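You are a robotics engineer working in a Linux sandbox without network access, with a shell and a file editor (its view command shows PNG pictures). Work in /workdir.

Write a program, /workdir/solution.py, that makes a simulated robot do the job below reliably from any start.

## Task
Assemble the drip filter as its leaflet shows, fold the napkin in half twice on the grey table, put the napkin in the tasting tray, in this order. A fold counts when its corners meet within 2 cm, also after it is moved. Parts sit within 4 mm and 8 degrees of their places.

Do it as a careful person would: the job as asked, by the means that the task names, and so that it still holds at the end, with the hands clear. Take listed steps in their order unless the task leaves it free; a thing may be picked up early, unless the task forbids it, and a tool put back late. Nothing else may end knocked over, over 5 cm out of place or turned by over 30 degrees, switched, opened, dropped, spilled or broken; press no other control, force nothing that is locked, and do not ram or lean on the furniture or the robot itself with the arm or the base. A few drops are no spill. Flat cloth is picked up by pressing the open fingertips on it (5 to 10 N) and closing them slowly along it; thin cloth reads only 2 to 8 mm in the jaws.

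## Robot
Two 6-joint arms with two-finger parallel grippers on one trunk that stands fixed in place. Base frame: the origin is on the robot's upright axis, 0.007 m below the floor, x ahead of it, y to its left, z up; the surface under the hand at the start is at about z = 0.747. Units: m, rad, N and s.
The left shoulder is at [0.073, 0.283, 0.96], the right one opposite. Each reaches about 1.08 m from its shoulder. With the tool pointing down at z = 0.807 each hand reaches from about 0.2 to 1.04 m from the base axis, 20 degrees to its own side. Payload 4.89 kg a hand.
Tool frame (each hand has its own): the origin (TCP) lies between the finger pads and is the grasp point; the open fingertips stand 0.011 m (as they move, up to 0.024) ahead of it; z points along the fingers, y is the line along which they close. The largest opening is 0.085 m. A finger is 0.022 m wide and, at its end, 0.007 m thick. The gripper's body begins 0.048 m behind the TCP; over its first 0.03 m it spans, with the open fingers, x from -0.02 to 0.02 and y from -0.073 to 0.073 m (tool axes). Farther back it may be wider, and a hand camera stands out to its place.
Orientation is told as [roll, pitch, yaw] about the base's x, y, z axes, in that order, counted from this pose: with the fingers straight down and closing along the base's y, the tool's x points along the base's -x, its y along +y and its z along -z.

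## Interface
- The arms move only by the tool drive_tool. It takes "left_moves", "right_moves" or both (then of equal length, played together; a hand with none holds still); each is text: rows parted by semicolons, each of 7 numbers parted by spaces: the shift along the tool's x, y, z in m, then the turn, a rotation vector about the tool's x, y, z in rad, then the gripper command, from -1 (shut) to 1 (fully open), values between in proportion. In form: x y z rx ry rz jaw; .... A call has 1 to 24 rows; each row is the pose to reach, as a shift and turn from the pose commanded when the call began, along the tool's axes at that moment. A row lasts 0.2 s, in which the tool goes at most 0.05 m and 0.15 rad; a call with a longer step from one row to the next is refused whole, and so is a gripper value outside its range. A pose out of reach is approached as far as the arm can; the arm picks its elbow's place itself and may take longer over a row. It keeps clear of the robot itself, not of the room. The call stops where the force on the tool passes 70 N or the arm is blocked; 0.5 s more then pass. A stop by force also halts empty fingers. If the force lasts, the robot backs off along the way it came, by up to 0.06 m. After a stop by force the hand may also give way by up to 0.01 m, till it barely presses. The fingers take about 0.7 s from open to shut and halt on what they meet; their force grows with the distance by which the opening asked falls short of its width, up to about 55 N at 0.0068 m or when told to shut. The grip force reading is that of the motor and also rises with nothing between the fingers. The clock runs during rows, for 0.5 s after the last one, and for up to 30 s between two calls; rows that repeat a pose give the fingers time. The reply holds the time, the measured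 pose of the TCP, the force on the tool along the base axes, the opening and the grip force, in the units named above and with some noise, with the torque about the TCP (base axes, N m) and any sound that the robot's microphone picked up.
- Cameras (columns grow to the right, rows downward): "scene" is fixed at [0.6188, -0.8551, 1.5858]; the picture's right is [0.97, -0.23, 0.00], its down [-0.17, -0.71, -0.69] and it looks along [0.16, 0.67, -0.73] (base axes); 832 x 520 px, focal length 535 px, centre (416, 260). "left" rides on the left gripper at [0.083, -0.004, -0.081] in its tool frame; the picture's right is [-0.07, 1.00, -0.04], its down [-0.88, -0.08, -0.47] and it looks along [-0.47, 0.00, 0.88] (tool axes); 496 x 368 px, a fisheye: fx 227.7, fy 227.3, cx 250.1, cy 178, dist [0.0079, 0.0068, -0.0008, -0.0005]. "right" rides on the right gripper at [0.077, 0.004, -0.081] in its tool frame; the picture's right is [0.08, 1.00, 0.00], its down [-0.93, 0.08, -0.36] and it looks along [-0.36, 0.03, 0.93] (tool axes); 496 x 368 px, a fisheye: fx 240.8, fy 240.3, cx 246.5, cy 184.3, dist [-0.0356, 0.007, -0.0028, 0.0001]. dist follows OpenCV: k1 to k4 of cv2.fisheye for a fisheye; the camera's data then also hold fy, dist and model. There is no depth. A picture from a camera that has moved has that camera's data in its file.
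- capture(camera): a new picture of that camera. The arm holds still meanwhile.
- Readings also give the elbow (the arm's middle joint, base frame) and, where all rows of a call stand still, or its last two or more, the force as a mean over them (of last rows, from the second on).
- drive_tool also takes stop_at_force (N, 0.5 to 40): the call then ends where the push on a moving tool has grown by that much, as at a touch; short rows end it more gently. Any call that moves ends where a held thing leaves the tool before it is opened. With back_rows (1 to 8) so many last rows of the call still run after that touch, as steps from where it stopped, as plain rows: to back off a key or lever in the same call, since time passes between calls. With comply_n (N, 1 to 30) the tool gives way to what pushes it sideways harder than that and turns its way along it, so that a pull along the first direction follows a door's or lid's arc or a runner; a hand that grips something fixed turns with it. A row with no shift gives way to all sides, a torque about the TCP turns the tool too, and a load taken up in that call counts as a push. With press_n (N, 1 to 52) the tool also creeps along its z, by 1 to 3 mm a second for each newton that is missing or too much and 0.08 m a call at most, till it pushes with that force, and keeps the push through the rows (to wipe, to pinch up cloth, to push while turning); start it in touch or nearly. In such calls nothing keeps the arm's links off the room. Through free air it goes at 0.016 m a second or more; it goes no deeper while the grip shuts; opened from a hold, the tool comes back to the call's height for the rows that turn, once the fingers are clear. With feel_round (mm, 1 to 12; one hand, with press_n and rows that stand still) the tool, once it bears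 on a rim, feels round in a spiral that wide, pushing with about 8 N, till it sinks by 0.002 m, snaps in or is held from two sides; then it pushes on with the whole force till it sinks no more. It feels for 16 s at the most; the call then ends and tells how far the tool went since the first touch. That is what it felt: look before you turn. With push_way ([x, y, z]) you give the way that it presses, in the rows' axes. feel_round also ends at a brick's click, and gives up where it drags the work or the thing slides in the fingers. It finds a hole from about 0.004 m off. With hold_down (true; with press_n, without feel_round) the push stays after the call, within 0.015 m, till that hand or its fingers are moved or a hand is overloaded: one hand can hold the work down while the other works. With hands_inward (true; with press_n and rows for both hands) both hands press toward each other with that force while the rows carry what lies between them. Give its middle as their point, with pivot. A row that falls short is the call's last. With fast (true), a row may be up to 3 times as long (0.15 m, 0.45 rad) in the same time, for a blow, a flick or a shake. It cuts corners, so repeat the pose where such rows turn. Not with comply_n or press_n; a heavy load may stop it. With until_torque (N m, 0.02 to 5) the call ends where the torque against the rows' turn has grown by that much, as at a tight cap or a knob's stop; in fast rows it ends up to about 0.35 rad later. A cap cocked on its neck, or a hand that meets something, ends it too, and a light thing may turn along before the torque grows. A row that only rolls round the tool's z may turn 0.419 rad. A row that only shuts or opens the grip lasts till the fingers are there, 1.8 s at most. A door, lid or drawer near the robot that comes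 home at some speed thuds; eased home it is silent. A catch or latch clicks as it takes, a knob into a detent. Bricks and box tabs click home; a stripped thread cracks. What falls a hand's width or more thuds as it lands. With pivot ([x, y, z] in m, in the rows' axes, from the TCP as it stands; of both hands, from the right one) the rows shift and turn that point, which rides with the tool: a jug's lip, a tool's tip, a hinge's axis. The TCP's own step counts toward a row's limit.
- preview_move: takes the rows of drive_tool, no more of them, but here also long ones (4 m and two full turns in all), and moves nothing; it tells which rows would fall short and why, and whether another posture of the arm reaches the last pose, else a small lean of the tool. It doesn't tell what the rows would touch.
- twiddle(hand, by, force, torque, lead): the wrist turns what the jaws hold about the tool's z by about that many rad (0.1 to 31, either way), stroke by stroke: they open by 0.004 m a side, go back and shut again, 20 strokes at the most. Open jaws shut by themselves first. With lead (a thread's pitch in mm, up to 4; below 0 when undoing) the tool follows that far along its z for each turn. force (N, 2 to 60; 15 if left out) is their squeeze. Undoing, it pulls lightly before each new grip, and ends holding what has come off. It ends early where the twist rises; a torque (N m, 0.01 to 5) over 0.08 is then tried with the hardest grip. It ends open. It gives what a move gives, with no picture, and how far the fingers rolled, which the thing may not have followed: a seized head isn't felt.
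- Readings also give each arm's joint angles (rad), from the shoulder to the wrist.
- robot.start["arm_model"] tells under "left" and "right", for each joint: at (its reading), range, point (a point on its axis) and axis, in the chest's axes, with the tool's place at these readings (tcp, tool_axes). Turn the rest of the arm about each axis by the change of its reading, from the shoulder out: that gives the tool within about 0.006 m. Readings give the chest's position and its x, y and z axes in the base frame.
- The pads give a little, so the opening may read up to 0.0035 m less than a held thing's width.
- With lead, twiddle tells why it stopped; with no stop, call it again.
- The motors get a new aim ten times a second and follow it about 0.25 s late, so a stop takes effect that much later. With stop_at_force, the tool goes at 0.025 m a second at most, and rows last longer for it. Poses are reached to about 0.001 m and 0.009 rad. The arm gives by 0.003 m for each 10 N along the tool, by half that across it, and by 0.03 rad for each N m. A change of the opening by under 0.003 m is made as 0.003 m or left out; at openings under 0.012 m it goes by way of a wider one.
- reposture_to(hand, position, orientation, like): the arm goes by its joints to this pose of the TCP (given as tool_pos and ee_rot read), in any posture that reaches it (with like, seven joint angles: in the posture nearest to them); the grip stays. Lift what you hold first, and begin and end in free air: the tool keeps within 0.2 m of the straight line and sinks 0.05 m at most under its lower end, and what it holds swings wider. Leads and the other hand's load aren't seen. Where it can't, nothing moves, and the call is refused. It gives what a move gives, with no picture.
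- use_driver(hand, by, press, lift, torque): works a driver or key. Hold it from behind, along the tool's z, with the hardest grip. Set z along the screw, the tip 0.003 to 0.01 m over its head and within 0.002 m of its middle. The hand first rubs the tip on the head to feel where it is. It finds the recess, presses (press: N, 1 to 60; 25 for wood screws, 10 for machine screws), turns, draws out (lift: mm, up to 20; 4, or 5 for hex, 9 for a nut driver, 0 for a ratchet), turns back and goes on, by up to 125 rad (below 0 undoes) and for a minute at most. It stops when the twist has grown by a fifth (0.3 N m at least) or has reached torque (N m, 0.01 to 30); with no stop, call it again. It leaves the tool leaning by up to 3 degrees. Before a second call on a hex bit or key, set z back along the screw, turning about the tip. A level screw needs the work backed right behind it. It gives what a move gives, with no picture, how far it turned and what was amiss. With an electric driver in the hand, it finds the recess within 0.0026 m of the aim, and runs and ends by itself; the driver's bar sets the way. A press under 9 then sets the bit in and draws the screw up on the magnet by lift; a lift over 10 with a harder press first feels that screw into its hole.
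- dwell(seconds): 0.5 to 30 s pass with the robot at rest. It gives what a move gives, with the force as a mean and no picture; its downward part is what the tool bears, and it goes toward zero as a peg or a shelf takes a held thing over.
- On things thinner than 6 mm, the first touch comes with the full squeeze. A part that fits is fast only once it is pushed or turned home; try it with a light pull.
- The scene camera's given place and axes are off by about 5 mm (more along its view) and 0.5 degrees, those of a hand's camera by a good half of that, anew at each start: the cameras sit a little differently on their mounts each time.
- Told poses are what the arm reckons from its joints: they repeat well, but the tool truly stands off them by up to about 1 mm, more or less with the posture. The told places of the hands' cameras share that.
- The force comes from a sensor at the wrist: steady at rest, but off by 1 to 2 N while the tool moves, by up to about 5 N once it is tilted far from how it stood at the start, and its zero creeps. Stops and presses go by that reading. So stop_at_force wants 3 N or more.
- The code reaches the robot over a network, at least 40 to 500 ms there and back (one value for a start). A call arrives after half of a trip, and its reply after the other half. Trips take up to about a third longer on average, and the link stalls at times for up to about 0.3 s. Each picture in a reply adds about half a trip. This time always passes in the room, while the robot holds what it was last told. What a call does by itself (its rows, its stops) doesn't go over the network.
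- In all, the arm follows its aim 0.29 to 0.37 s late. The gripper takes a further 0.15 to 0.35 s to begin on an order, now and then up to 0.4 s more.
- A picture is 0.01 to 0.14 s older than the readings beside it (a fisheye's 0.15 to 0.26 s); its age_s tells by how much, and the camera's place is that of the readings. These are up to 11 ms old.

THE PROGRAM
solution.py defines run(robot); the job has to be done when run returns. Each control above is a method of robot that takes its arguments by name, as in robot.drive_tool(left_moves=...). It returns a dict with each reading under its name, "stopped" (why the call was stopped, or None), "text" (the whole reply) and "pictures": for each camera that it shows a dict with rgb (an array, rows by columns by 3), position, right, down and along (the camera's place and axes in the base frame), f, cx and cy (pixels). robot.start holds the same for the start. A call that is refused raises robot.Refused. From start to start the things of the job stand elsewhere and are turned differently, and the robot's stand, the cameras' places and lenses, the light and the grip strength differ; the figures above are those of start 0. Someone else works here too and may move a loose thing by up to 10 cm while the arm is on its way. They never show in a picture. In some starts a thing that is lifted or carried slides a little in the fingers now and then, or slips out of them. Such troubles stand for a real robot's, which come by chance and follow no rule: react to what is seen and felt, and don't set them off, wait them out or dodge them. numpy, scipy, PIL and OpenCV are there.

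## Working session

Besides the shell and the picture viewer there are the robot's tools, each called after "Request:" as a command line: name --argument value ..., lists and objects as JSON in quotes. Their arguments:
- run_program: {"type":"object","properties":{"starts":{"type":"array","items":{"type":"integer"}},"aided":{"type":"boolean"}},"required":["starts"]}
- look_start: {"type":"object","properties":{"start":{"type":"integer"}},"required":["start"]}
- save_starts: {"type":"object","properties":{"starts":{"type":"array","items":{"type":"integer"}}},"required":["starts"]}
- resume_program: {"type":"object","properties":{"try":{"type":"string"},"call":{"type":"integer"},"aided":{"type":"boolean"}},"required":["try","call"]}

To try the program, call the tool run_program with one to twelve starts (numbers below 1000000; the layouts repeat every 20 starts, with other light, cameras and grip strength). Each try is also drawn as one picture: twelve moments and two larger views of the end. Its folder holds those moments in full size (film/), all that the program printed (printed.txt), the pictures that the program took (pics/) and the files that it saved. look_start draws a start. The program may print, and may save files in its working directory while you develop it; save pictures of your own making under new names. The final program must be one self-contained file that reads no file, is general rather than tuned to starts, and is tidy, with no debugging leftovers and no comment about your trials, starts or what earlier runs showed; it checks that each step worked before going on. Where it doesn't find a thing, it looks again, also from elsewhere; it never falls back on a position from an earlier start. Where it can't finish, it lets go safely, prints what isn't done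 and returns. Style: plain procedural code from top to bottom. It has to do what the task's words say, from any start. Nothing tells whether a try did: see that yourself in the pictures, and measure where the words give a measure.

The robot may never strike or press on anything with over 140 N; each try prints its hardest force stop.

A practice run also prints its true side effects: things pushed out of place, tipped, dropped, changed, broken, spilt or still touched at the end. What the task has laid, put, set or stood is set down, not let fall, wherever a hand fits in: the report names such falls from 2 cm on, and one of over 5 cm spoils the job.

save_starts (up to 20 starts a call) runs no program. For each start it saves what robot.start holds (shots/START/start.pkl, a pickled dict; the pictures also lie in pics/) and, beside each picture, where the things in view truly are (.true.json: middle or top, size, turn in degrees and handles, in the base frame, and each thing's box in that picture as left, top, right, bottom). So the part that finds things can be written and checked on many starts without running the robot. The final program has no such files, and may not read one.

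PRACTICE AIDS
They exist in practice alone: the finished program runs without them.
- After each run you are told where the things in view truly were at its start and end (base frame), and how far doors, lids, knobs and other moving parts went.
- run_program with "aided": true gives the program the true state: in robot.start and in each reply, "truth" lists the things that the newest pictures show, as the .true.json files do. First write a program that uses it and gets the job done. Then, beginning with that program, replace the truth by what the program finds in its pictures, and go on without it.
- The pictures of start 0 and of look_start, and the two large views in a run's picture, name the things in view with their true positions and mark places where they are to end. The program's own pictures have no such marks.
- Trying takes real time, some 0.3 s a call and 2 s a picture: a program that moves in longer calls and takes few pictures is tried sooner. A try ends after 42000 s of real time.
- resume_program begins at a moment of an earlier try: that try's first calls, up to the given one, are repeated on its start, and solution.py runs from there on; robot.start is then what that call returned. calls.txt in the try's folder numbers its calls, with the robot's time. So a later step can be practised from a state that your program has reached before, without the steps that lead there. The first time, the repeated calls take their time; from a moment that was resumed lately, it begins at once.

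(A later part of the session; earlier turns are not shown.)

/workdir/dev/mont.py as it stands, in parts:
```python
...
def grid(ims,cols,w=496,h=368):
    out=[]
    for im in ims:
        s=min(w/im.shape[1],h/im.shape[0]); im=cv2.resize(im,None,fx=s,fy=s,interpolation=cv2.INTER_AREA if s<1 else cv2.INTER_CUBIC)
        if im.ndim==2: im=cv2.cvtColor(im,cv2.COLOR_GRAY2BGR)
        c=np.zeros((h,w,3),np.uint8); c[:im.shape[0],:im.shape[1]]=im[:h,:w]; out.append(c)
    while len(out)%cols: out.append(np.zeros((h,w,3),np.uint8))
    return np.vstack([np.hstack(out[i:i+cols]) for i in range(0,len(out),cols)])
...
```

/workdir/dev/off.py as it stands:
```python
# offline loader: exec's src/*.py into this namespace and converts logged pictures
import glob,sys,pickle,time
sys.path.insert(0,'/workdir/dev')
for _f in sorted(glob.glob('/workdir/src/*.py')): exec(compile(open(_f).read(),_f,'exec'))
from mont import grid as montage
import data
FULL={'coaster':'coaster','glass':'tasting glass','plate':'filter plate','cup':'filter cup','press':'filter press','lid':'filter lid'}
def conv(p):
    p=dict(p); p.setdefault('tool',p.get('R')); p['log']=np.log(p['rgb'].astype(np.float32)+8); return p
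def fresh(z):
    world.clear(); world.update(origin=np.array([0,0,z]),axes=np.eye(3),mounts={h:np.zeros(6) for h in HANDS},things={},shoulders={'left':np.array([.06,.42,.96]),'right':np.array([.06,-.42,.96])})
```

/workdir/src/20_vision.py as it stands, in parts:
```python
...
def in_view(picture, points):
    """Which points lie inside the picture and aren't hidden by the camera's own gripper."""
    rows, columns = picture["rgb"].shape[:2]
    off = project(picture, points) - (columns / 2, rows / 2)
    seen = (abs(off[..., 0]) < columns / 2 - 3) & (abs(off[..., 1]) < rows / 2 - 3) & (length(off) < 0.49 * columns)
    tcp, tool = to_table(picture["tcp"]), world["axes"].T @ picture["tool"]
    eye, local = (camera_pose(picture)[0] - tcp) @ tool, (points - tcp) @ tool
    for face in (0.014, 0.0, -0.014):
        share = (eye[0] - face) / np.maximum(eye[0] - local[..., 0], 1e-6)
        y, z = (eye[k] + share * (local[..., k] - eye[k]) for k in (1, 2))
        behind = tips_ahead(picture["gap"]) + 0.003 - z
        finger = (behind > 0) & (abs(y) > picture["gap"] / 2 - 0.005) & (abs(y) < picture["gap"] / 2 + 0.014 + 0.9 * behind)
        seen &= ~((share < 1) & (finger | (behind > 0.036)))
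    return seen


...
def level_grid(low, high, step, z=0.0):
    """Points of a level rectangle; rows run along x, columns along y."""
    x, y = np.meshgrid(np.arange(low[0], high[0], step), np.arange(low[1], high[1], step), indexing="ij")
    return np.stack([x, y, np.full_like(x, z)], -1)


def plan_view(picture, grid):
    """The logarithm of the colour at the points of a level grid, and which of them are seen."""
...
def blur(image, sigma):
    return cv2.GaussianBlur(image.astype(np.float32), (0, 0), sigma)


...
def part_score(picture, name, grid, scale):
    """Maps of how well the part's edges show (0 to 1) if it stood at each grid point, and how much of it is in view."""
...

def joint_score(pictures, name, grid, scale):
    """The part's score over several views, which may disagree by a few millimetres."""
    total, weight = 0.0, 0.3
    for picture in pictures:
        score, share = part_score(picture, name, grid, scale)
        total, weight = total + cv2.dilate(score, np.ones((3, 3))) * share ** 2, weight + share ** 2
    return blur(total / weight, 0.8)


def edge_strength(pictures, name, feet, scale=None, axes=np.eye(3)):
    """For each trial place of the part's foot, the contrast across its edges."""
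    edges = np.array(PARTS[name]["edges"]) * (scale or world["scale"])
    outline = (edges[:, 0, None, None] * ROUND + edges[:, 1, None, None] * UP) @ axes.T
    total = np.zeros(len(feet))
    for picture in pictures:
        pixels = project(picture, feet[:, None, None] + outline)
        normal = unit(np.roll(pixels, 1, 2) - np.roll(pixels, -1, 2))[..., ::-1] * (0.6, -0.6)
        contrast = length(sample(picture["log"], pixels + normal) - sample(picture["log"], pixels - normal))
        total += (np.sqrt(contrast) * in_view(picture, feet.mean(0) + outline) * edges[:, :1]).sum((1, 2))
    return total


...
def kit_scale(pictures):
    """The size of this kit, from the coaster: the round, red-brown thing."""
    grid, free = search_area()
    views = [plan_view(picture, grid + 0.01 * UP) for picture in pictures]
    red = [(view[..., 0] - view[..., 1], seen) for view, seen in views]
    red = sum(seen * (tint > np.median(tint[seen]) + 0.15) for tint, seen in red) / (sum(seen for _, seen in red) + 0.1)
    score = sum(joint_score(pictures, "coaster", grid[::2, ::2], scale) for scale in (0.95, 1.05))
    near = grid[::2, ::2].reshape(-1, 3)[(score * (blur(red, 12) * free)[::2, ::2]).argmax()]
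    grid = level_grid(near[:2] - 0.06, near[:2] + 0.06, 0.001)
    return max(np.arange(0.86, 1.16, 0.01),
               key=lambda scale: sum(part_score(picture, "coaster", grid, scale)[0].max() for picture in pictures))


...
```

View /workdir/tmp/a.png

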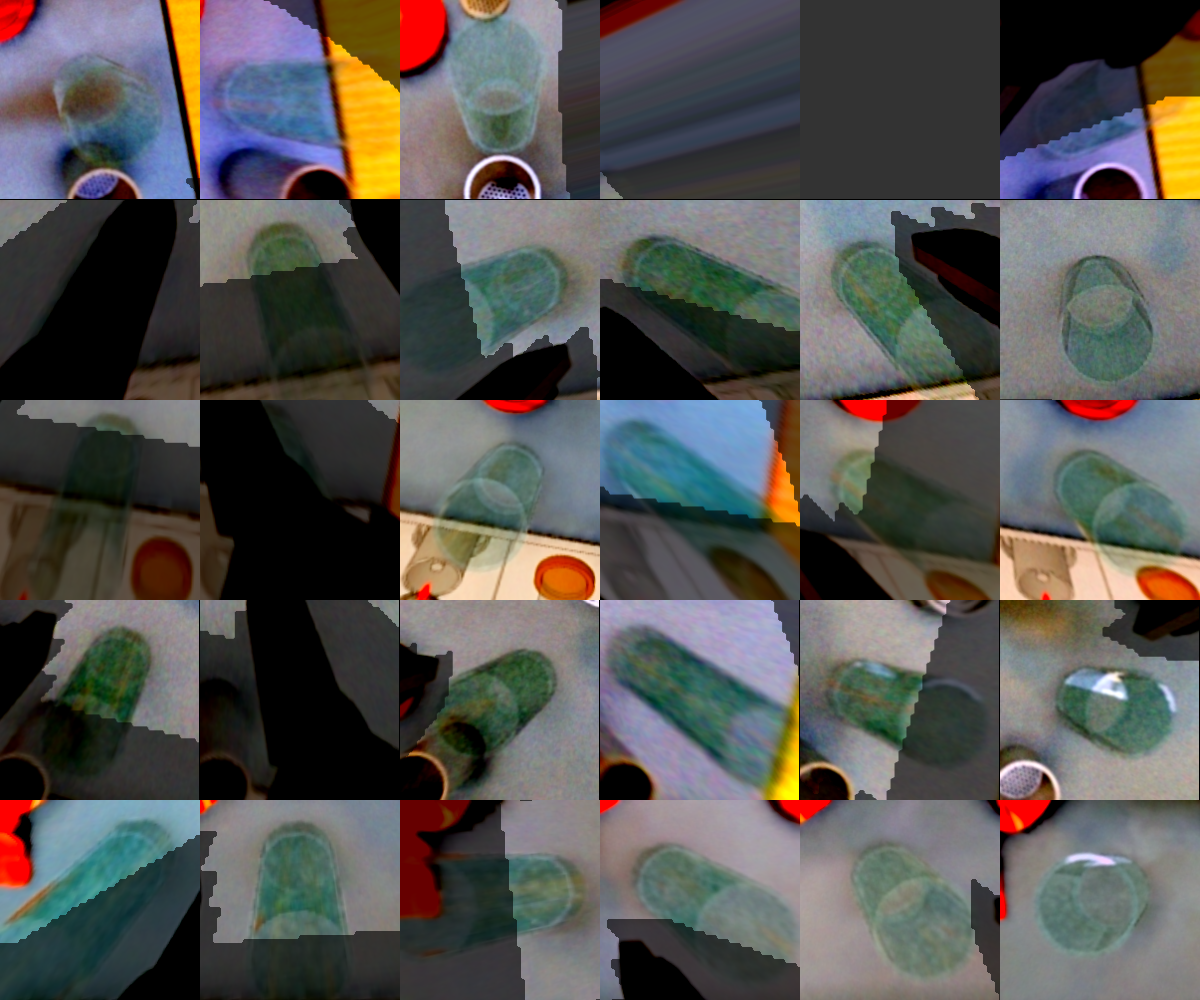

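```bash
cd /workdir; python3 - <<'E'
t=open('src/20_vision.py').read()
t=t.replace('''        finger = (behind > 0) & (abs(y) > picture["gap"] / 2 - 0.005) & (abs(y) < picture["gap"] / 2 + 0.014 + 0.9 * behind)
        seen &= ~((share < 1) & (finger | (behind > 0.036)))''','''        outward = abs(y) - picture["gap"] / 2
        seen &= ~((share < 1) & (behind > 0) & (outward < np.minimum(0.012 + 0.6 * behind, 0.05))
                  & ((outward > -0.004) | (behind > 0.05)))''')
a=t.index('def joint_score'); b=t.index('def edge_strength')
t=t[:a]+'''def tint_share(pictures, grid, mix, least, most):
    """In what share of the views a mix of the colour channels lies this far above the table's."""
    total, weight = 0.0, 0.2
    for picture in pictures:
        view, seen = plan_view(picture, grid + 0.012 * UP)
        if seen.any():
            tint = blur(view @ mix, 2.5)
            tint -= np.median(tint[seen])
            total, weight = total + (seen & (tint > least) & (tint < most)), weight + seen
    return blur(total / weight, 0.015 / (grid[1, 0, 0] - grid[0, 0, 0]))


def joint_score(pictures, name, grid, scale):
    """The part's score over several views, which may disagree by a few millimetres."""
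    total, weight = 0.0, 0.3
    for picture in pictures:
        score, share = part_score(picture, name, grid, scale)
        total, weight = total + cv2.dilate(score, np.ones((3, 3))) * share ** 2, weight + share ** 2
    score = blur(total / weight, 0.8)
    if name == "glass":
        return score * tint_share(pictures, grid, (-1.3, 2, -0.7), 0.035, 0.3)
    red = tint_share(pictures, grid, (1, -1, 0), 0.12, np.inf)
    return score * ((red > 0.4) == (name == "coaster"))


'''+t[b:]
a=t.index('    views = [plan_view(picture, grid + 0.01 * UP)'); b=t.index('    grid = level_grid(near[:2] - 0.06')
t=t[:a]+'''    score = sum(joint_score(pictures, "coaster", grid[::2, ::2], scale) for scale in (0.95, 1.05))
    near = grid[::2, ::2].reshape(-1, 3)[(score * free[::2, ::2]).argmax()]
'''+t[b:]
open('src/20_vision.py','w').write(t)
E
export OMP_NUM_THREADS=1 OPENBLAS_NUM_THREADS=1; python3 tmp/t1.py $(seq 20 29) > tmp/o1 2>&1 & python3 tmp/t1.py $(seq 30 39) > tmp/o2 2>&1; wait; cat tmp/o1 tmp/o2
```

```text
20 s 0.960 0.966/0.963 q [59 17 64 67 46 63  3] err [0.9 0.5 0.8 0.3 1.  0.8] 11s
21 s 1.070 1.079/1.074 q [66 15 66 75 48 57  4] err [1.9 0.3 2.9 0.9 2.1 2.5] 11s
22 s 1.040 1.043/1.037 q [74 29 73 76 60 70  8] err [0.3 1.1 0.6 0.8 1.  1.6] 11s
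23 s 0.950 0.953/0.951 q [68 19 65 77 46 55  5] err [0.2 0.6 0.1 0.8 0.4 0.5] 11s
24 s 0.980 0.992/0.988 q [62 18 66 71 59 73  5] err [1.1 1.7 0.5 0.7 0.4 0.8] 11s
25 s 1.040 1.049/1.045 q [66 12 63 73 46 61  5] err [0.6 0.5 0.9 1.3 1.  0.2] 11s
26 s 1.050 1.026/1.025 q [63 15 63 73 48 69  3] err [1.1 0.4 0.7 0.7 1.1 0.9] 11s
27 s 1.000 1.000/1.000 q [68 11 64 74 38 65  4] err [2.2 2.7 0.3 1.8 1.6 3.9] 11s
28 s 1.060 1.045/1.041 q [75 23 72 77 59 71  5] err [0.5 1.  0.1 0.3 0.6 0.3] 11s
29 s 1.080 1.071/1.066 q [68 15 63 69 43 74  3] err [0.9 0.5 0.6 1.  1.  1. ] 12s
30 s 1.050 1.053/1.049 q [73 29 72 73 49 72  4] err [1.3 1.9 0.7 2.1 2.1 0.9] 11s
31 s 1.060 1.048/1.045 q [79 21 69 76 57 75  6] err [1.5 2.1 1.5 0.9 0.6 1.1] 11s
32 s 0.940 0.937/0.934 q [67 17 66 72 50 64  4] err [0.7 0.3 0.3 0.2 0.3 0.3] 11s
33 s 0.980 0.980/0.975 q [72 19 66 71 48 71  3] err [0.5 0.5 0.2 0.3 0.9 0.7] 11s
34 s 1.040 1.040/1.037 q [62 10 68 66 44 73  4] err [0.7 1.  1.2 0.8 2.8 1.7] 11s
35 s 0.960 0.966/0.959 q [66 17 62 68 33 67  5] err [1.7 2.5 1.6 0.8 0.5 0.5] 11s
36 s 0.980 0.953/0.951 q [53 15 59 38 37 65  4] err [0.5 1.2 1.2 1.4 0.6 0.4] 11s
37 s 1.050 1.050/1.049 q [71 15 64 65 44 58  2] err [1.2 1.8 0.6 1.3 1.4 0.9] 11s
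38 s 0.990 0.990/1.000 q [66 21 63 69 48 73  4] err [1.2 1.5 2.7 0.7 1.8 1.7] 11s
39 s 1.080 1.077/1.078 q [75 14 68 79 58 74  4] err [1.  2.1 1.1 0.6 1.2 0.7] 11s
```

```bash
cd /workdir && ls -la . src dev tmp && wc -l src/*.py dev/*.py
```

```text
.:
total 48
drwxr-xr-x  9 agent agent 4096 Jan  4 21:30 .
drwxr-xr-x 22 root  root  4096 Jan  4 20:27 ..
drwxr-xr-x  2 agent agent 4096 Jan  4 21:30 dev
drwxr-xr-x  2 agent agent 4096 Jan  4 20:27 pics
drwxr-xr-x 27 agent agent 4096 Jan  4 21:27 runs
drwxr-xr-x 22 agent agent 4096 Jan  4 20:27 shots
-rw-r--r--  1 agent agent 7235 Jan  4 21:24 solution.py
drwxr-xr-x  2 agent agent 4096 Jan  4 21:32 src
drwxr-xr-x  3 agent agent 4096 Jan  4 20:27 start0
drwxr-xr-x  2 agent agent 4096 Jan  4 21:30 tmp

dev:
total 52
drwxr-xr-x 2 agent agent 4096 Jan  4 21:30 .
drwxr-xr-x 9 agent agent 4096 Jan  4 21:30 ..
-rw-r--r-- 1 agent agent 5903 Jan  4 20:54 base0.py
-rw-r--r-- 1 agent agent  331 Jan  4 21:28 data.py
-rw-r--r-- 1 agent agent  931 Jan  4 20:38 e1.py
-rw-r--r-- 1 agent agent  988 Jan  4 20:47 e2.py
-rw-r--r-- 1 agent agent 1651 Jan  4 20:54 e3.py
-rw-r--r-- 1 agent agent  805 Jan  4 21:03 e4.py
-rw-r--r-- 1 agent agent 1801 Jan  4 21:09 e5.py
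-rw-r--r-- 1 agent agent 1332 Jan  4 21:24 e6.py
-rw-r--r-- 1 agent agent  789 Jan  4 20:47 mont.py
-rw-r--r-- 1 agent agent  745 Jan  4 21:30 off.py

src:
total 36
drwxr-xr-x 2 agent agent  4096 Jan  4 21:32 .
drwxr-xr-x 9 agent agent  4096 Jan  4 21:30 ..
-rw-r--r-- 1 agent agent  1151 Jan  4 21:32 00_head.py
-rw-r--r-- 1 agent agent  7307 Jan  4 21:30 10_motion.py
-rw-r--r-- 1 agent agent 14165 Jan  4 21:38 20_vision.py

tmp:
total 15188
drwxr-xr-x 2 agent agent    4096 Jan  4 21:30 .
drwxr-xr-x 9 agent agent    4096 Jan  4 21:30 ..
-rw-r--r-- 1 agent agent 1329997 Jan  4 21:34 a.png
-rw-r--r-- 1 agent agent    3992 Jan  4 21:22 geo.py
-rw-r--r-- 1 agent agent 1064628 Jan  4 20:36 leaflet.png
-rw-r--r-- 1 agent agent     292 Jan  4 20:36 mont.py
-rw-r--r-- 1 agent agent     820 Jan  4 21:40 o1
-rw-r--r-- 1 agent agent     820 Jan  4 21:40 o2
-rw-r--r-- 1 agent agent 2565349 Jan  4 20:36 scene0.png
-rw-r--r-- 1 agent agent 2577731 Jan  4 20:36 scene1.png
-rw-r--r-- 1 agent agent 2603011 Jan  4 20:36 scene2.png
-rw-r--r-- 1 agent agent 2663282 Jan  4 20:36 scene3.png
-rw-r--r-- 1 agent agent 2700728 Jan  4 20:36 scene4.png
-rw-r--r-- 1 agent agent    1207 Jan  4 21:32 t1.py
-rw-r--r-- 1 agent agent     577 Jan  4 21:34 v.py
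   48 src/00_head.py
  159 src/10_motion.py
  265 src/20_vision.py
  143 dev/base0.py
    7 dev/data.py
   24 dev/e1.py
   27 dev/e2.py
   42 dev/e3.py
   18 dev/e4.py
   36 dev/e5.py
   27 dev/e6.py
   13 dev/mont.py
   11 dev/off.py
  820 total
```

```bash
cd /workdir && cat src/00_head.py src/10_motion.py
```

```text
"""Build the drip filter, fold the napkin twice, lay it in the tray.

Once the grey table is found, all places are in its frame: the origin is its front left corner,
x goes into its depth, y to the left (so the top lies at negative y) and z up from the top.
"""
import cv2
import numpy as np
from scipy.optimize import least_squares
from scipy.spatial.transform import Rotation

HANDS = ("left", "right")
UP = np.array([0.0, 0.0, 1.0])
FINGERS_DOWN = np.diag([-1.0, 1.0, -1.0])
WIDE_OPEN = 0.085

world = {}  # the robot, its newest readings and what has been found out so far


def need(condition, complaint):
    """Give up the job with this complaint unless the condition holds."""
    if not condition:
        raise RuntimeError(complaint)


def length(v):
    return np.linalg.norm(v, axis=-1)


def unit(v):
    return np.asarray(v, float) / np.maximum(length(v), 1e-9)[..., None]


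def at(xy, z):
    return np.array([xy[0], xy[1], z], float)


def heading(angle):
    return np.stack([np.cos(angle), np.sin(angle)], -1)


def bearing(v):
    return np.arctan2(v[1], v[0])


def wrap(angle):
    return (angle + np.pi) % (2 * np.pi) - np.pi


# ---------------------------------------------------------------- the arms

def to_table(point):
    return (np.asarray(point, float) - world["origin"]) @ world["axes"]


def tool_pose(hand):
    reply = world["reply"]
    turn = Rotation.from_euler("xyz", reply[hand + "_ee_rot"]).as_matrix() @ FINGERS_DOWN
    return to_table(reply[hand + "_tool_pos"]), world["axes"].T @ turn


def finger_gap(hand):
    return world["reply"][hand + "_finger_gap"]


def attitude(yaw, lean=0.0):
    """Tool axes with level jaws; the fingers lean toward the yaw, the camera rides behind them."""
    return Rotation.from_euler("yz", [-lean, yaw]).as_matrix() @ FINGERS_DOWN


def tips_ahead(gap):
    """How far the fingertips stand ahead of the TCP at this opening."""
    return np.sqrt(0.057 ** 2 - (gap / 2 - 0.005) ** 2) - 0.0325


def shoulder(hand):
    return to_table(world["shoulders"][hand])


def arm_shape(hand, place, axes):
    """The arm's wrist, knuckle, forearm end and elbow, its spare reach and its last joint's angle."""
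    side = 1.0 if hand == "left" else -1.0
    root = shoulder(hand)
    wrist = place - 0.242 * axes[:, 2]
    swing = bearing(wrist - root) + side * np.arcsin(min(1.0, 0.134 / length((wrist - root)[:2])))
    across = at(heading(swing + np.pi / 2), 0)
    link = unit(np.cross(across, axes[:, 2])) * -1
    knuckle = wrist - 0.1 * link
    forearm = knuckle + side * 0.134 * across
    span = length(forearm - root)
    line = (forearm - root) / span
    along = min(0.425, (0.425 ** 2 - 0.392 ** 2 + span ** 2) / (2 * span))
    elbow = root + along * line + np.sqrt(0.425 ** 2 - along ** 2) * np.cross(line, across)
    spin = np.arctan2(np.cross(link, axes[:, 0]) @ axes[:, 2], -link @ axes[:, 0])
    return (wrist, knuckle, forearm, elbow), 0.817 - span, spin


def reaches(hand, place, axes):
    _, spare, spin = arm_shape(hand, place, axes)
    return spare > 0.012 and abs(spin) < 2.95


def arm_balls(hand, place, axes, gap):
    """Rows of centre and radius of balls that cover the hand, its camera and the forearm."""
    local = [(0, 0, -0.09, 0.042), (0, 0, -0.14, 0.045), (0, 0, -0.19, 0.045),
             (0.088, 0, -0.095, 0.034), (-0.055, 0, -0.13, 0.035)]
    for side in (1, -1):
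        local += [(0, side * (gap / 2 + 0.002), tips_ahead(gap) - 0.011, 0.011),
                  (0, side * (gap / 2 + 0.011), -0.02, 0.016), (0, side * (gap / 4 + 0.033), -0.055, 0.022)]
    local = np.array(local)
    (wrist, knuckle, forearm, elbow), _, _ = arm_shape(hand, place, axes)
    arm = [(*wrist, 0.06), (*knuckle, 0.055), (*(knuckle + forearm) / 2, 0.045), (*forearm, 0.055)]
    arm += [(*(forearm + t * (elbow - forearm)), 0.05) for t in (0.2, 0.4, 0.6, 0.8)]
    return np.vstack([np.c_[place + local[:, :3] @ axes.T, local[:, 3]], arm])


def room_left(balls, ignore=()):
    """The least distance from these balls to the things on the table, the leaflet and the next table's things."""
    centres, radii = balls[:, :3], balls[:, 3]
    gaps = [np.hypot(np.maximum(length(centres[:, :2] - xy) - radius, 0), np.maximum(centres[:, 2] - top, 0))
            for name, (xy, radius, top) in world["things"].items() if name not in ignore]
    gaps.append(np.hypot(np.maximum(0.02 - centres[:, 1], 0), np.maximum(centres[:, 2] - 0.07, 0)))
    gaps.append(np.hypot(np.maximum(0.22 - centres[:, 1], 0), np.maximum(centres[:, 2] - 0.16, 0))
                + np.maximum(0.15 - centres[:, 0], 0))
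    foot, inward = world["leaflet"]
    behind = (centres[:, :2] - foot) @ inward
    gaps.append(np.maximum(0.35 * centres[:, 2] - 0.94 * behind, centres[:, 2] - 0.3))
    return float(np.min(np.array(gaps) - radii))


def send_rows(rows, **options):
    """Drive the hands through rows of (place, axes, gap)."""
    moves = {}
    for hand, poses in rows.items():
        origin, frame = tool_pose(hand)
        moves[hand + "_moves"] = "; ".join(
            " ".join("%.5f" % v for v in (*((place - origin) @ frame),
                                          *Rotation.from_matrix(frame.T @ axes).as_rotvec(),
                                          np.clip(2 * gap / WIDE_OPEN - 1, -1, 1)))
            for place, axes, gap in poses)
        world["jaws"][hand] = poses[-1][2]
    world["reply"] = world["robot"].drive_tool(**moves, **options)
    return world["reply"]["stopped"]


def between(hand, first, last, share):
    """The pose this share of the way; the last joint turns the way round that its range allows."""
    place = first[0] + share * (last[0] - first[0])
    z = unit(first[1][:, 2] + share * (last[1][:, 2] - first[1][:, 2]))
    x = unit(first[1][:, 0] - z * (z @ first[1][:, 0]))
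    axes = np.stack([x, np.cross(z, x), z], 1)
    spin = (1 - share) * arm_shape(hand, *first[:2])[2] + share * arm_shape(hand, *last[:2])[2]
    axes = axes @ Rotation.from_euler("z", arm_shape(hand, place, axes)[2] - spin).as_matrix()
    return place, axes, first[2] + share * (last[2] - first[2])


def travel(ways, step=0.045, **options):
    """Move the hands together through their lists of (place, axes, gap); None keeps a value."""
    now = {hand: (*tool_pose(hand), world["jaws"][hand]) for hand in ways}
    rows = {hand: [] for hand in ways}
    for stage in zip(*ways.values()):
        goal = {hand: [old if new is None else new for old, new in zip(now[hand], pose)]
                for hand, pose in zip(ways, stage)}
        count = 1
        for hand in ways:
            turn = np.hypot(length(goal[hand][1][:, 2] - now[hand][1][:, 2]) * 1.2,
                            arm_shape(hand, *goal[hand][:2])[2] - arm_shape(hand, *now[hand][:2])[2])
            shift = length(goal[hand][0] - now[hand][0])
            count = max(count, int(np.ceil(max(shift / step, (turn + 2.5 * shift) / 0.135))))
        for hand in ways:
            rows[hand] += [between(hand, now[hand], goal[hand], (i + 1) / count) for i in range(count)]
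        now = goal
    total = len(rows[hand])
    for chunk in np.array_split(np.arange(total), -(-total // 22)):
        stopped = send_rows({hand: [rows[hand][i] for i in chunk] for hand in ways}, **options)
        if stopped:
            return stopped
    return None


def move(hand, place=None, axes=None, gap=None, **options):
    return travel({hand: [(place, axes, gap)]}, **options)


def pull_into_reach(hand, place, axes):
    """The place, drawn toward the shoulder as far as the arm needs."""
    place = np.array(place, float)
    while arm_shape(hand, place, axes)[1] < 0.015:
        place[:2] += 0.005 * unit((shoulder(hand) - place)[:2])
    return place


def fly(hand, place, axes, gap=None, height=0.15):
    """Go to a pose by way of this height."""
    here, frame = tool_pose(hand)
    way = [(pull_into_reach(hand, at(here, height), frame), None, None)] if here[2] < height - 0.005 else []
    if place[2] < height - 0.005:
        way.append((pull_into_reach(hand, at(place, height), axes), axes, gap))
    return travel({hand: way + [(place, axes, gap)]})


def park(hand):
    """Draw the hand back beside the table's front, out of the other one's way."""
    place = at(shoulder(hand)[:2] + np.array([0.42, 0.0, 0.0]) @ world["axes"][:, :2], 0.3)
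    if length(tool_pose(hand)[0] - place) > 0.02:
        fly(hand, place, world["axes"].T @ attitude(0), WIDE_OPEN, height=0.24)
```

```bash
cd /workdir && cat src/20_vision.py
```

```text
# ---------------------------------------------------------------- pictures

def look(hand):
    """A picture from this hand's camera, with the hand's pose, all in the base frame."""
    picture = dict(world["robot"].capture(camera=hand)["pictures"][hand])
    place, axes = tool_pose(hand)
    picture.update(hand=hand, tcp=world["origin"] + world["axes"] @ place, tool=world["axes"] @ axes,
                   gap=finger_gap(hand), log=np.log(picture["rgb"].astype(np.float32) + 8))
    return picture


def camera_pose(picture):
    """The camera's place and axes, with the error of its mount taken out."""
    mount = world["mounts"][picture["hand"]]
    axes = world["axes"].T @ np.stack([picture["right"], picture["down"], picture["along"]], 1)
    return to_table(picture["position"]) + axes @ mount[:3], axes @ Rotation.from_rotvec(mount[3:]).as_matrix()


def project(picture, points):
    place, axes = camera_pose(picture)
    local = (points - place) @ axes
    off_axis = np.maximum(length(local[..., :2]), 1e-9)
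    angle = np.arctan2(off_axis, local[..., 2])
    bent = angle * np.polyval([*picture["dist"][::-1], 1.0], angle ** 2)
    return local[..., :2] * (bent / off_axis)[..., None] * (picture["f"], picture["fy"]) + (picture["cx"], picture["cy"])


def in_view(picture, points):
    """Which points lie inside the picture and aren't hidden by the camera's own gripper."""
    rows, columns = picture["rgb"].shape[:2]
    off = project(picture, points) - (columns / 2, rows / 2)
    seen = (abs(off[..., 0]) < columns / 2 - 3) & (abs(off[..., 1]) < rows / 2 - 3) & (length(off) < 0.49 * columns)
    tcp, tool = to_table(picture["tcp"]), world["axes"].T @ picture["tool"]
    eye, local = (camera_pose(picture)[0] - tcp) @ tool, (points - tcp) @ tool
    for face in (0.014, 0.0, -0.014):
        share = (eye[0] - face) / np.maximum(eye[0] - local[..., 0], 1e-6)
        y, z = (eye[k] + share * (local[..., k] - eye[k]) for k in (1, 2))
        behind = tips_ahead(picture["gap"]) + 0.003 - z
        outward = abs(y) - picture["gap"] / 2
        seen &= ~((share < 1) & (behind > 0) & (outward < np.minimum(0.012 + 0.6 * behind, 0.05))
                  & ((outward > -0.004) | (behind > 0.05)))
    return seen


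def sample(image, pixels):
    flat = pixels.reshape(-1, pixels.shape[-2], 2).astype(np.float32)
    values = cv2.remap(image, flat[..., 0], flat[..., 1], cv2.INTER_LINEAR, borderMode=cv2.BORDER_REPLICATE)
    return values.reshape(pixels.shape[:-1] + image.shape[2:])


def level_grid(low, high, step, z=0.0):
    """Points of a level rectangle; rows run along x, columns along y."""
    x, y = np.meshgrid(np.arange(low[0], high[0], step), np.arange(low[1], high[1], step), indexing="ij")
    return np.stack([x, y, np.full_like(x, z)], -1)


def plan_view(picture, grid):
    """The logarithm of the colour at the points of a level grid, and which of them are seen."""
    rows, columns = grid.shape[:2]
    step = grid[1, 0, 0] - grid[0, 0, 0]
    sparse = level_grid(grid[0, 0] - 2.5 * step, grid[-1, -1] + 8 * step, 4 * step, grid[0, 0, 2])
    layers = np.dstack([project(picture, sparse), in_view(picture, sparse)]).astype(np.float32)
    layers = cv2.resize(layers, None, fx=4, fy=4)[4:4 + rows, 4:4 + columns]
    return sample(picture["log"], layers[..., :2]), layers[..., 2] > 0.8


def blur(image, sigma):
    return cv2.GaussianBlur(image.astype(np.float32), (0, 0), sigma)


def best_line(evidence, grid, angles, low, high):
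    """Direction of the normal and distance from the origin of the line that gathers the most evidence."""
    xy, weights = grid[evidence != 0][:, :2], evidence[evidence != 0]
    bins = int((high - low) / 0.001)
    votes = np.array([np.histogram(xy @ heading(a), bins, (low, high), weights=weights)[0] for a in angles])
    votes = cv2.GaussianBlur(votes, (0, 1), 2.5)
    i, j = np.unravel_index(votes.argmax(), votes.shape)
    return angles[i], low + (j + 0.5) * (high - low) / bins, votes[i, j] * (grid[1, 0, 0] - grid[0, 0, 0]) ** 2 / 0.001


# ---------------------------------------------------------------- the grey table and the leaflet

def fit_table(pictures):
    """Put the frame on the corner between the front edge and the dark seam to the next table."""
    world["origin"], world["axes"] = at((0, 0), world["origin"][2]), np.eye(3)
    grid = level_grid((0.35, -0.55), (1.1, 0.75), 0.002)
    views = [plan_view(picture, grid) for picture in pictures]
    rise = sum(seen * np.clip(np.gradient(blur(view[..., 2], 1.0), axis=0), -0.12, 0.12) / 0.12 for view, seen in views)
    yaw, front, edge = best_line(rise * (grid[..., 1] < 0.1), grid, np.arange(-0.5, 0.5, 0.003), 0.35, 0.85)
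    depth = grid[..., :2] @ heading(yaw) - front
    dark = sum(seen * np.clip(cv2.morphologyEx(blur(view[..., 1], 0.7), cv2.MORPH_BLACKHAT, np.ones((1, 11))) - 0.08, 0, 0.25)
               for view, seen in views) / 0.25
    _, side, seam = best_line(dark * (depth > 0.01) * (depth < 0.38), grid,
                              yaw + np.pi / 2 + np.arange(-0.002, 0.0021, 0.002), -0.1, 0.65)
    world["axes"] = Rotation.from_euler("z", yaw).as_matrix()
    world["origin"] = world["origin"] + world["axes"] @ (front, side - 0.003, 0)
    return min(edge, seam) > 0.0004


def find_leaflet(pictures):
    """The leaflet's foot: the first long step up in brightness behind the working area."""
    grid = level_grid((0.3, -0.6), (0.6, -0.02), 0.002)
    rise = np.zeros(grid.shape[:2])
    for picture in pictures:
        view, seen = plan_view(picture, grid)
        red = cv2.morphologyEx(blur(view[..., 0], 0.7), cv2.MORPH_CLOSE, np.ones((7, 1)))
        rise += seen * np.clip(np.gradient(red, axis=0), -0.05, 0.05)
    angle, distance, _ = best_line(rise, grid - (0, -0.3, 0), np.arange(-0.3, 0.3, 0.005), 0.33, 0.57)
    world["leaflet"] = (heading(angle) * distance + (0, -0.3), heading(angle))


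# ---------------------------------------------------------------- finding the filter's parts

# In the leaflet's order, at the kit's nominal size: outer radius, height, height of the foot in the
# finished stack, and the circular edges (radius, height) by which each part is known.
PARTS = {
    "coaster": dict(radius=0.043, height=0.013, foot=0.0, edges=[(0.043, 0.0122), (0.0337, 0.0112)]),
    "glass": dict(radius=0.032, height=0.078, foot=0.006,
                  edges=[(0.032, 0.078), (0.0285, 0.078), (0.032, 0.001), (0.032, 0.0135)]),
    "plate": dict(radius=0.040, height=0.017, foot=0.079, edges=[(0.040, 0.0163), (0.037, 0.0163), (0.0295, 0.0105)]),
    "cup": dict(radius=0.0275, height=0.050, foot=0.087, edges=[(0.0277, 0.050), (0.0243, 0.050)]),
    "press": dict(radius=0.023, height=0.040, foot=0.090, edges=[(0.0232, 0.003), (0.0062, 0.039)]),
    "lid": dict(radius=0.029, height=0.028, foot=0.132, edges=[(0.0275, 0.0103), (0.029, 0.008), (0.0086, 0.026)]),
}
ROUND = np.c_[heading(np.linspace(0, 2 * np.pi, 72, endpoint=False)), np.zeros(72)]


def edge_field(picture, grid):
    """Edge directions as doubled angles, with a strength that levels off just above the picture's grain."""
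    view, seen = plan_view(picture, grid)
    dx, dy = np.gradient(blur(view, 0.8), axis=(0, 1))
    power = (dx ** 2 + dy ** 2).sum(-1)
    weight = seen / (power + (3 * np.median(power[seen]) if seen.any() else 0) + 1e-6)
    return np.float32((dx ** 2 - dy ** 2).sum(-1) * weight), np.float32((2 * dx * dy).sum(-1) * weight), np.float32(seen)


def part_score(picture, name, grid, scale):
    """Maps of how well the part's edges show (0 to 1) if it stood at each grid point, and how much of it is in view."""
    step = grid[1, 0, 0] - grid[0, 0, 0]
    matches, shares = [], []
    for radius, height in np.array(PARTS[name]["edges"]) * scale:
        cosine, sine, seen = edge_field(picture, grid + UP * height)
        span = int(radius / step) + 3
        x, y = np.mgrid[-span:span + 1, -span:span + 1]
        ring = np.exp(-(np.hypot(x, y) - radius / step) ** 2 / 0.5)
        ring, twice = ring / ring.sum(), 2 * np.arctan2(y, x)
        shares.append(cv2.filter2D(seen, -1, ring))
        match = cv2.filter2D(cosine, -1, ring * np.cos(twice)) + cv2.filter2D(sine, -1, ring * np.sin(twice))
        matches.append(np.maximum(match, 0) / np.maximum(shares[-1], 0.45))
    return np.exp(np.mean(np.log(np.array(matches) + 0.1), 0)) - 0.1, np.mean(shares, 0)


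def tint_share(pictures, grid, mix, least, most):
    """In what share of the views a mix of the colour channels lies this far above the table's."""
    total, weight = 0.0, 0.2
    for picture in pictures:
        view, seen = plan_view(picture, grid + 0.012 * UP)
        if seen.any():
            tint = blur(view @ mix, 2.5)
            tint -= np.median(tint[seen])
            total, weight = total + (seen & (tint > least) & (tint < most)), weight + seen
    return blur(total / weight, 0.015 / (grid[1, 0, 0] - grid[0, 0, 0]))


def joint_score(pictures, name, grid, scale):
    """The part's score over several views, which may disagree by a few millimetres."""
    total, weight = 0.0, 0.3
    for picture in pictures:
        score, share = part_score(picture, name, grid, scale)
        total, weight = total + cv2.dilate(score, np.ones((3, 3))) * share ** 2, weight + share ** 2
    score = blur(total / weight, 0.8)
    if name == "glass":
        return score * tint_share(pictures, grid, (-1.3, 2, -0.7), 0.035, 0.3)
    red = tint_share(pictures, grid, (1, -1, 0), 0.12, np.inf)
    return score * ((red > 0.4) == (name == "coaster"))


def edge_strength(pictures, name, feet, scale=None, axes=np.eye(3)):
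    """For each trial place of the part's foot, the contrast across its edges."""
    edges = np.array(PARTS[name]["edges"]) * (scale or world["scale"])
    outline = (edges[:, 0, None, None] * ROUND + edges[:, 1, None, None] * UP) @ axes.T
    total = np.zeros(len(feet))
    for picture in pictures:
        pixels = project(picture, feet[:, None, None] + outline)
        normal = unit(np.roll(pixels, 1, 2) - np.roll(pixels, -1, 2))[..., ::-1] * (0.6, -0.6)
        contrast = length(sample(picture["log"], pixels + normal) - sample(picture["log"], pixels - normal))
        total += (np.sqrt(contrast) * in_view(picture, feet.mean(0) + outline) * edges[:, :1]).sum((1, 2))
    return total


def refine(pictures, name, foot, span=0.003):
    """The best place of the part's foot near this one, at the same height."""
    for step in (span / 5, span / 20):
        feet = foot + level_grid((-5, -5), (5.5, 5.5), 1).reshape(-1, 3) * step
        foot = feet[edge_strength(pictures, name, feet).argmax()]
    return foot


def spot(picture, name, near, within):
    """Where the part stands, if within this distance of a place, and how well it shows there."""
    reach = within + 1.3 * PARTS[name]["radius"]
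    grid = level_grid(near[:2] - reach, near[:2] + reach, 0.0008, near[2])
    score = part_score(picture, name, grid, world["scale"])[0] * (length(grid - near) <= within)
    return refine([picture], name, grid.reshape(-1, 3)[score.argmax()], 0.002), score.max()


def search_area():
    """A grid over the table's left part, and where on it a part can stand."""
    grid = level_grid((-0.03, -0.62), (0.54, 0.05), 0.0012)
    foot, inward = world["leaflet"]
    return grid, (grid[..., 0] > 0.005) & (grid[..., 1] < 0) & ((grid[..., :2] - foot) @ inward < -0.015)


def kit_scale(pictures):
    """The size of this kit, from the coaster: the round, red-brown thing."""
    grid, free = search_area()
    score = sum(joint_score(pictures, "coaster", grid[::2, ::2], scale) for scale in (0.95, 1.05))
    near = grid[::2, ::2].reshape(-1, 3)[(score * free[::2, ::2]).argmax()]
    grid = level_grid(near[:2] - 0.06, near[:2] + 0.06, 0.001)
    return max(np.arange(0.86, 1.16, 0.01),
               key=lambda scale: sum(part_score(picture, "coaster", grid, scale)[0].max() for picture in pictures))


def find_parts(pictures, names):
    """Give each of these parts its own place on the table, the clearest first; also tell how well each shows."""
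    grid, free = search_area()
    if "stack" in world["things"]:
        free &= length(grid[..., :2] - world["things"]["stack"][0]) > 0.055
    maps = {name: joint_score(pictures, name, grid, world["scale"]) * free for name in names}
    feet, scores = {}, {}
    while maps:
        name = max(maps, key=lambda n: maps[n].max())
        score = maps.pop(name)
        feet[name], scores[name] = grid.reshape(-1, 3)[score.argmax()], score.max()
        for other in maps:
            maps[other] *= length(grid - feet[name]) > 0.9 * (PARTS[name]["radius"] + PARTS[other]["radius"])
    return feet, scores


def calibrate(pictures, feet):
    """Fit the cameras' mounts and the kit's scale so that all views agree on where the parts stand."""
    names = list(feet)
    for span in (0.007, 0.002):
        sights = []
        for picture in pictures:
            for i, name in enumerate(names):
                rim = UP * PARTS[name]["edges"][0][1] * world["scale"]
                ray = feet[name] + rim - camera_pose(picture)[0]
                if unit(ray)[2] < -0.55 and in_view(picture, feet[name] + rim + PARTS[name]["radius"] * ROUND).mean() > 0.8:
                    sights.append((picture, i, rim, project(picture, refine([picture], name, feet[name], span) + rim)))

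        def misfit(values):
            world["mounts"] = dict(zip(HANDS, values[:12].reshape(2, 6)))
            errors = [project(picture, at(values[12 + 2 * i:], 0) + rim) - pixel for picture, i, rim, pixel in sights]
            return np.concatenate(errors + [values[:12] / np.tile([0.008] * 3 + [0.016] * 3, 2)])

        first = np.concatenate([world["mounts"][hand] for hand in HANDS] + [feet[name][:2] for name in names])
        values = least_squares(misfit, first, loss="soft_l1", f_scale=0.4, x_scale=0.001).x
        misfit(values)
        feet = {name: at(values[12 + 2 * i:], 0) for i, name in enumerate(names)}
        world["scale"] = max(world["scale"] + np.arange(-0.03, 0.03, 0.003),
                             key=lambda s: sum(edge_strength(pictures, n, feet[n][None], s)[0] for n in names))
    return feet
```

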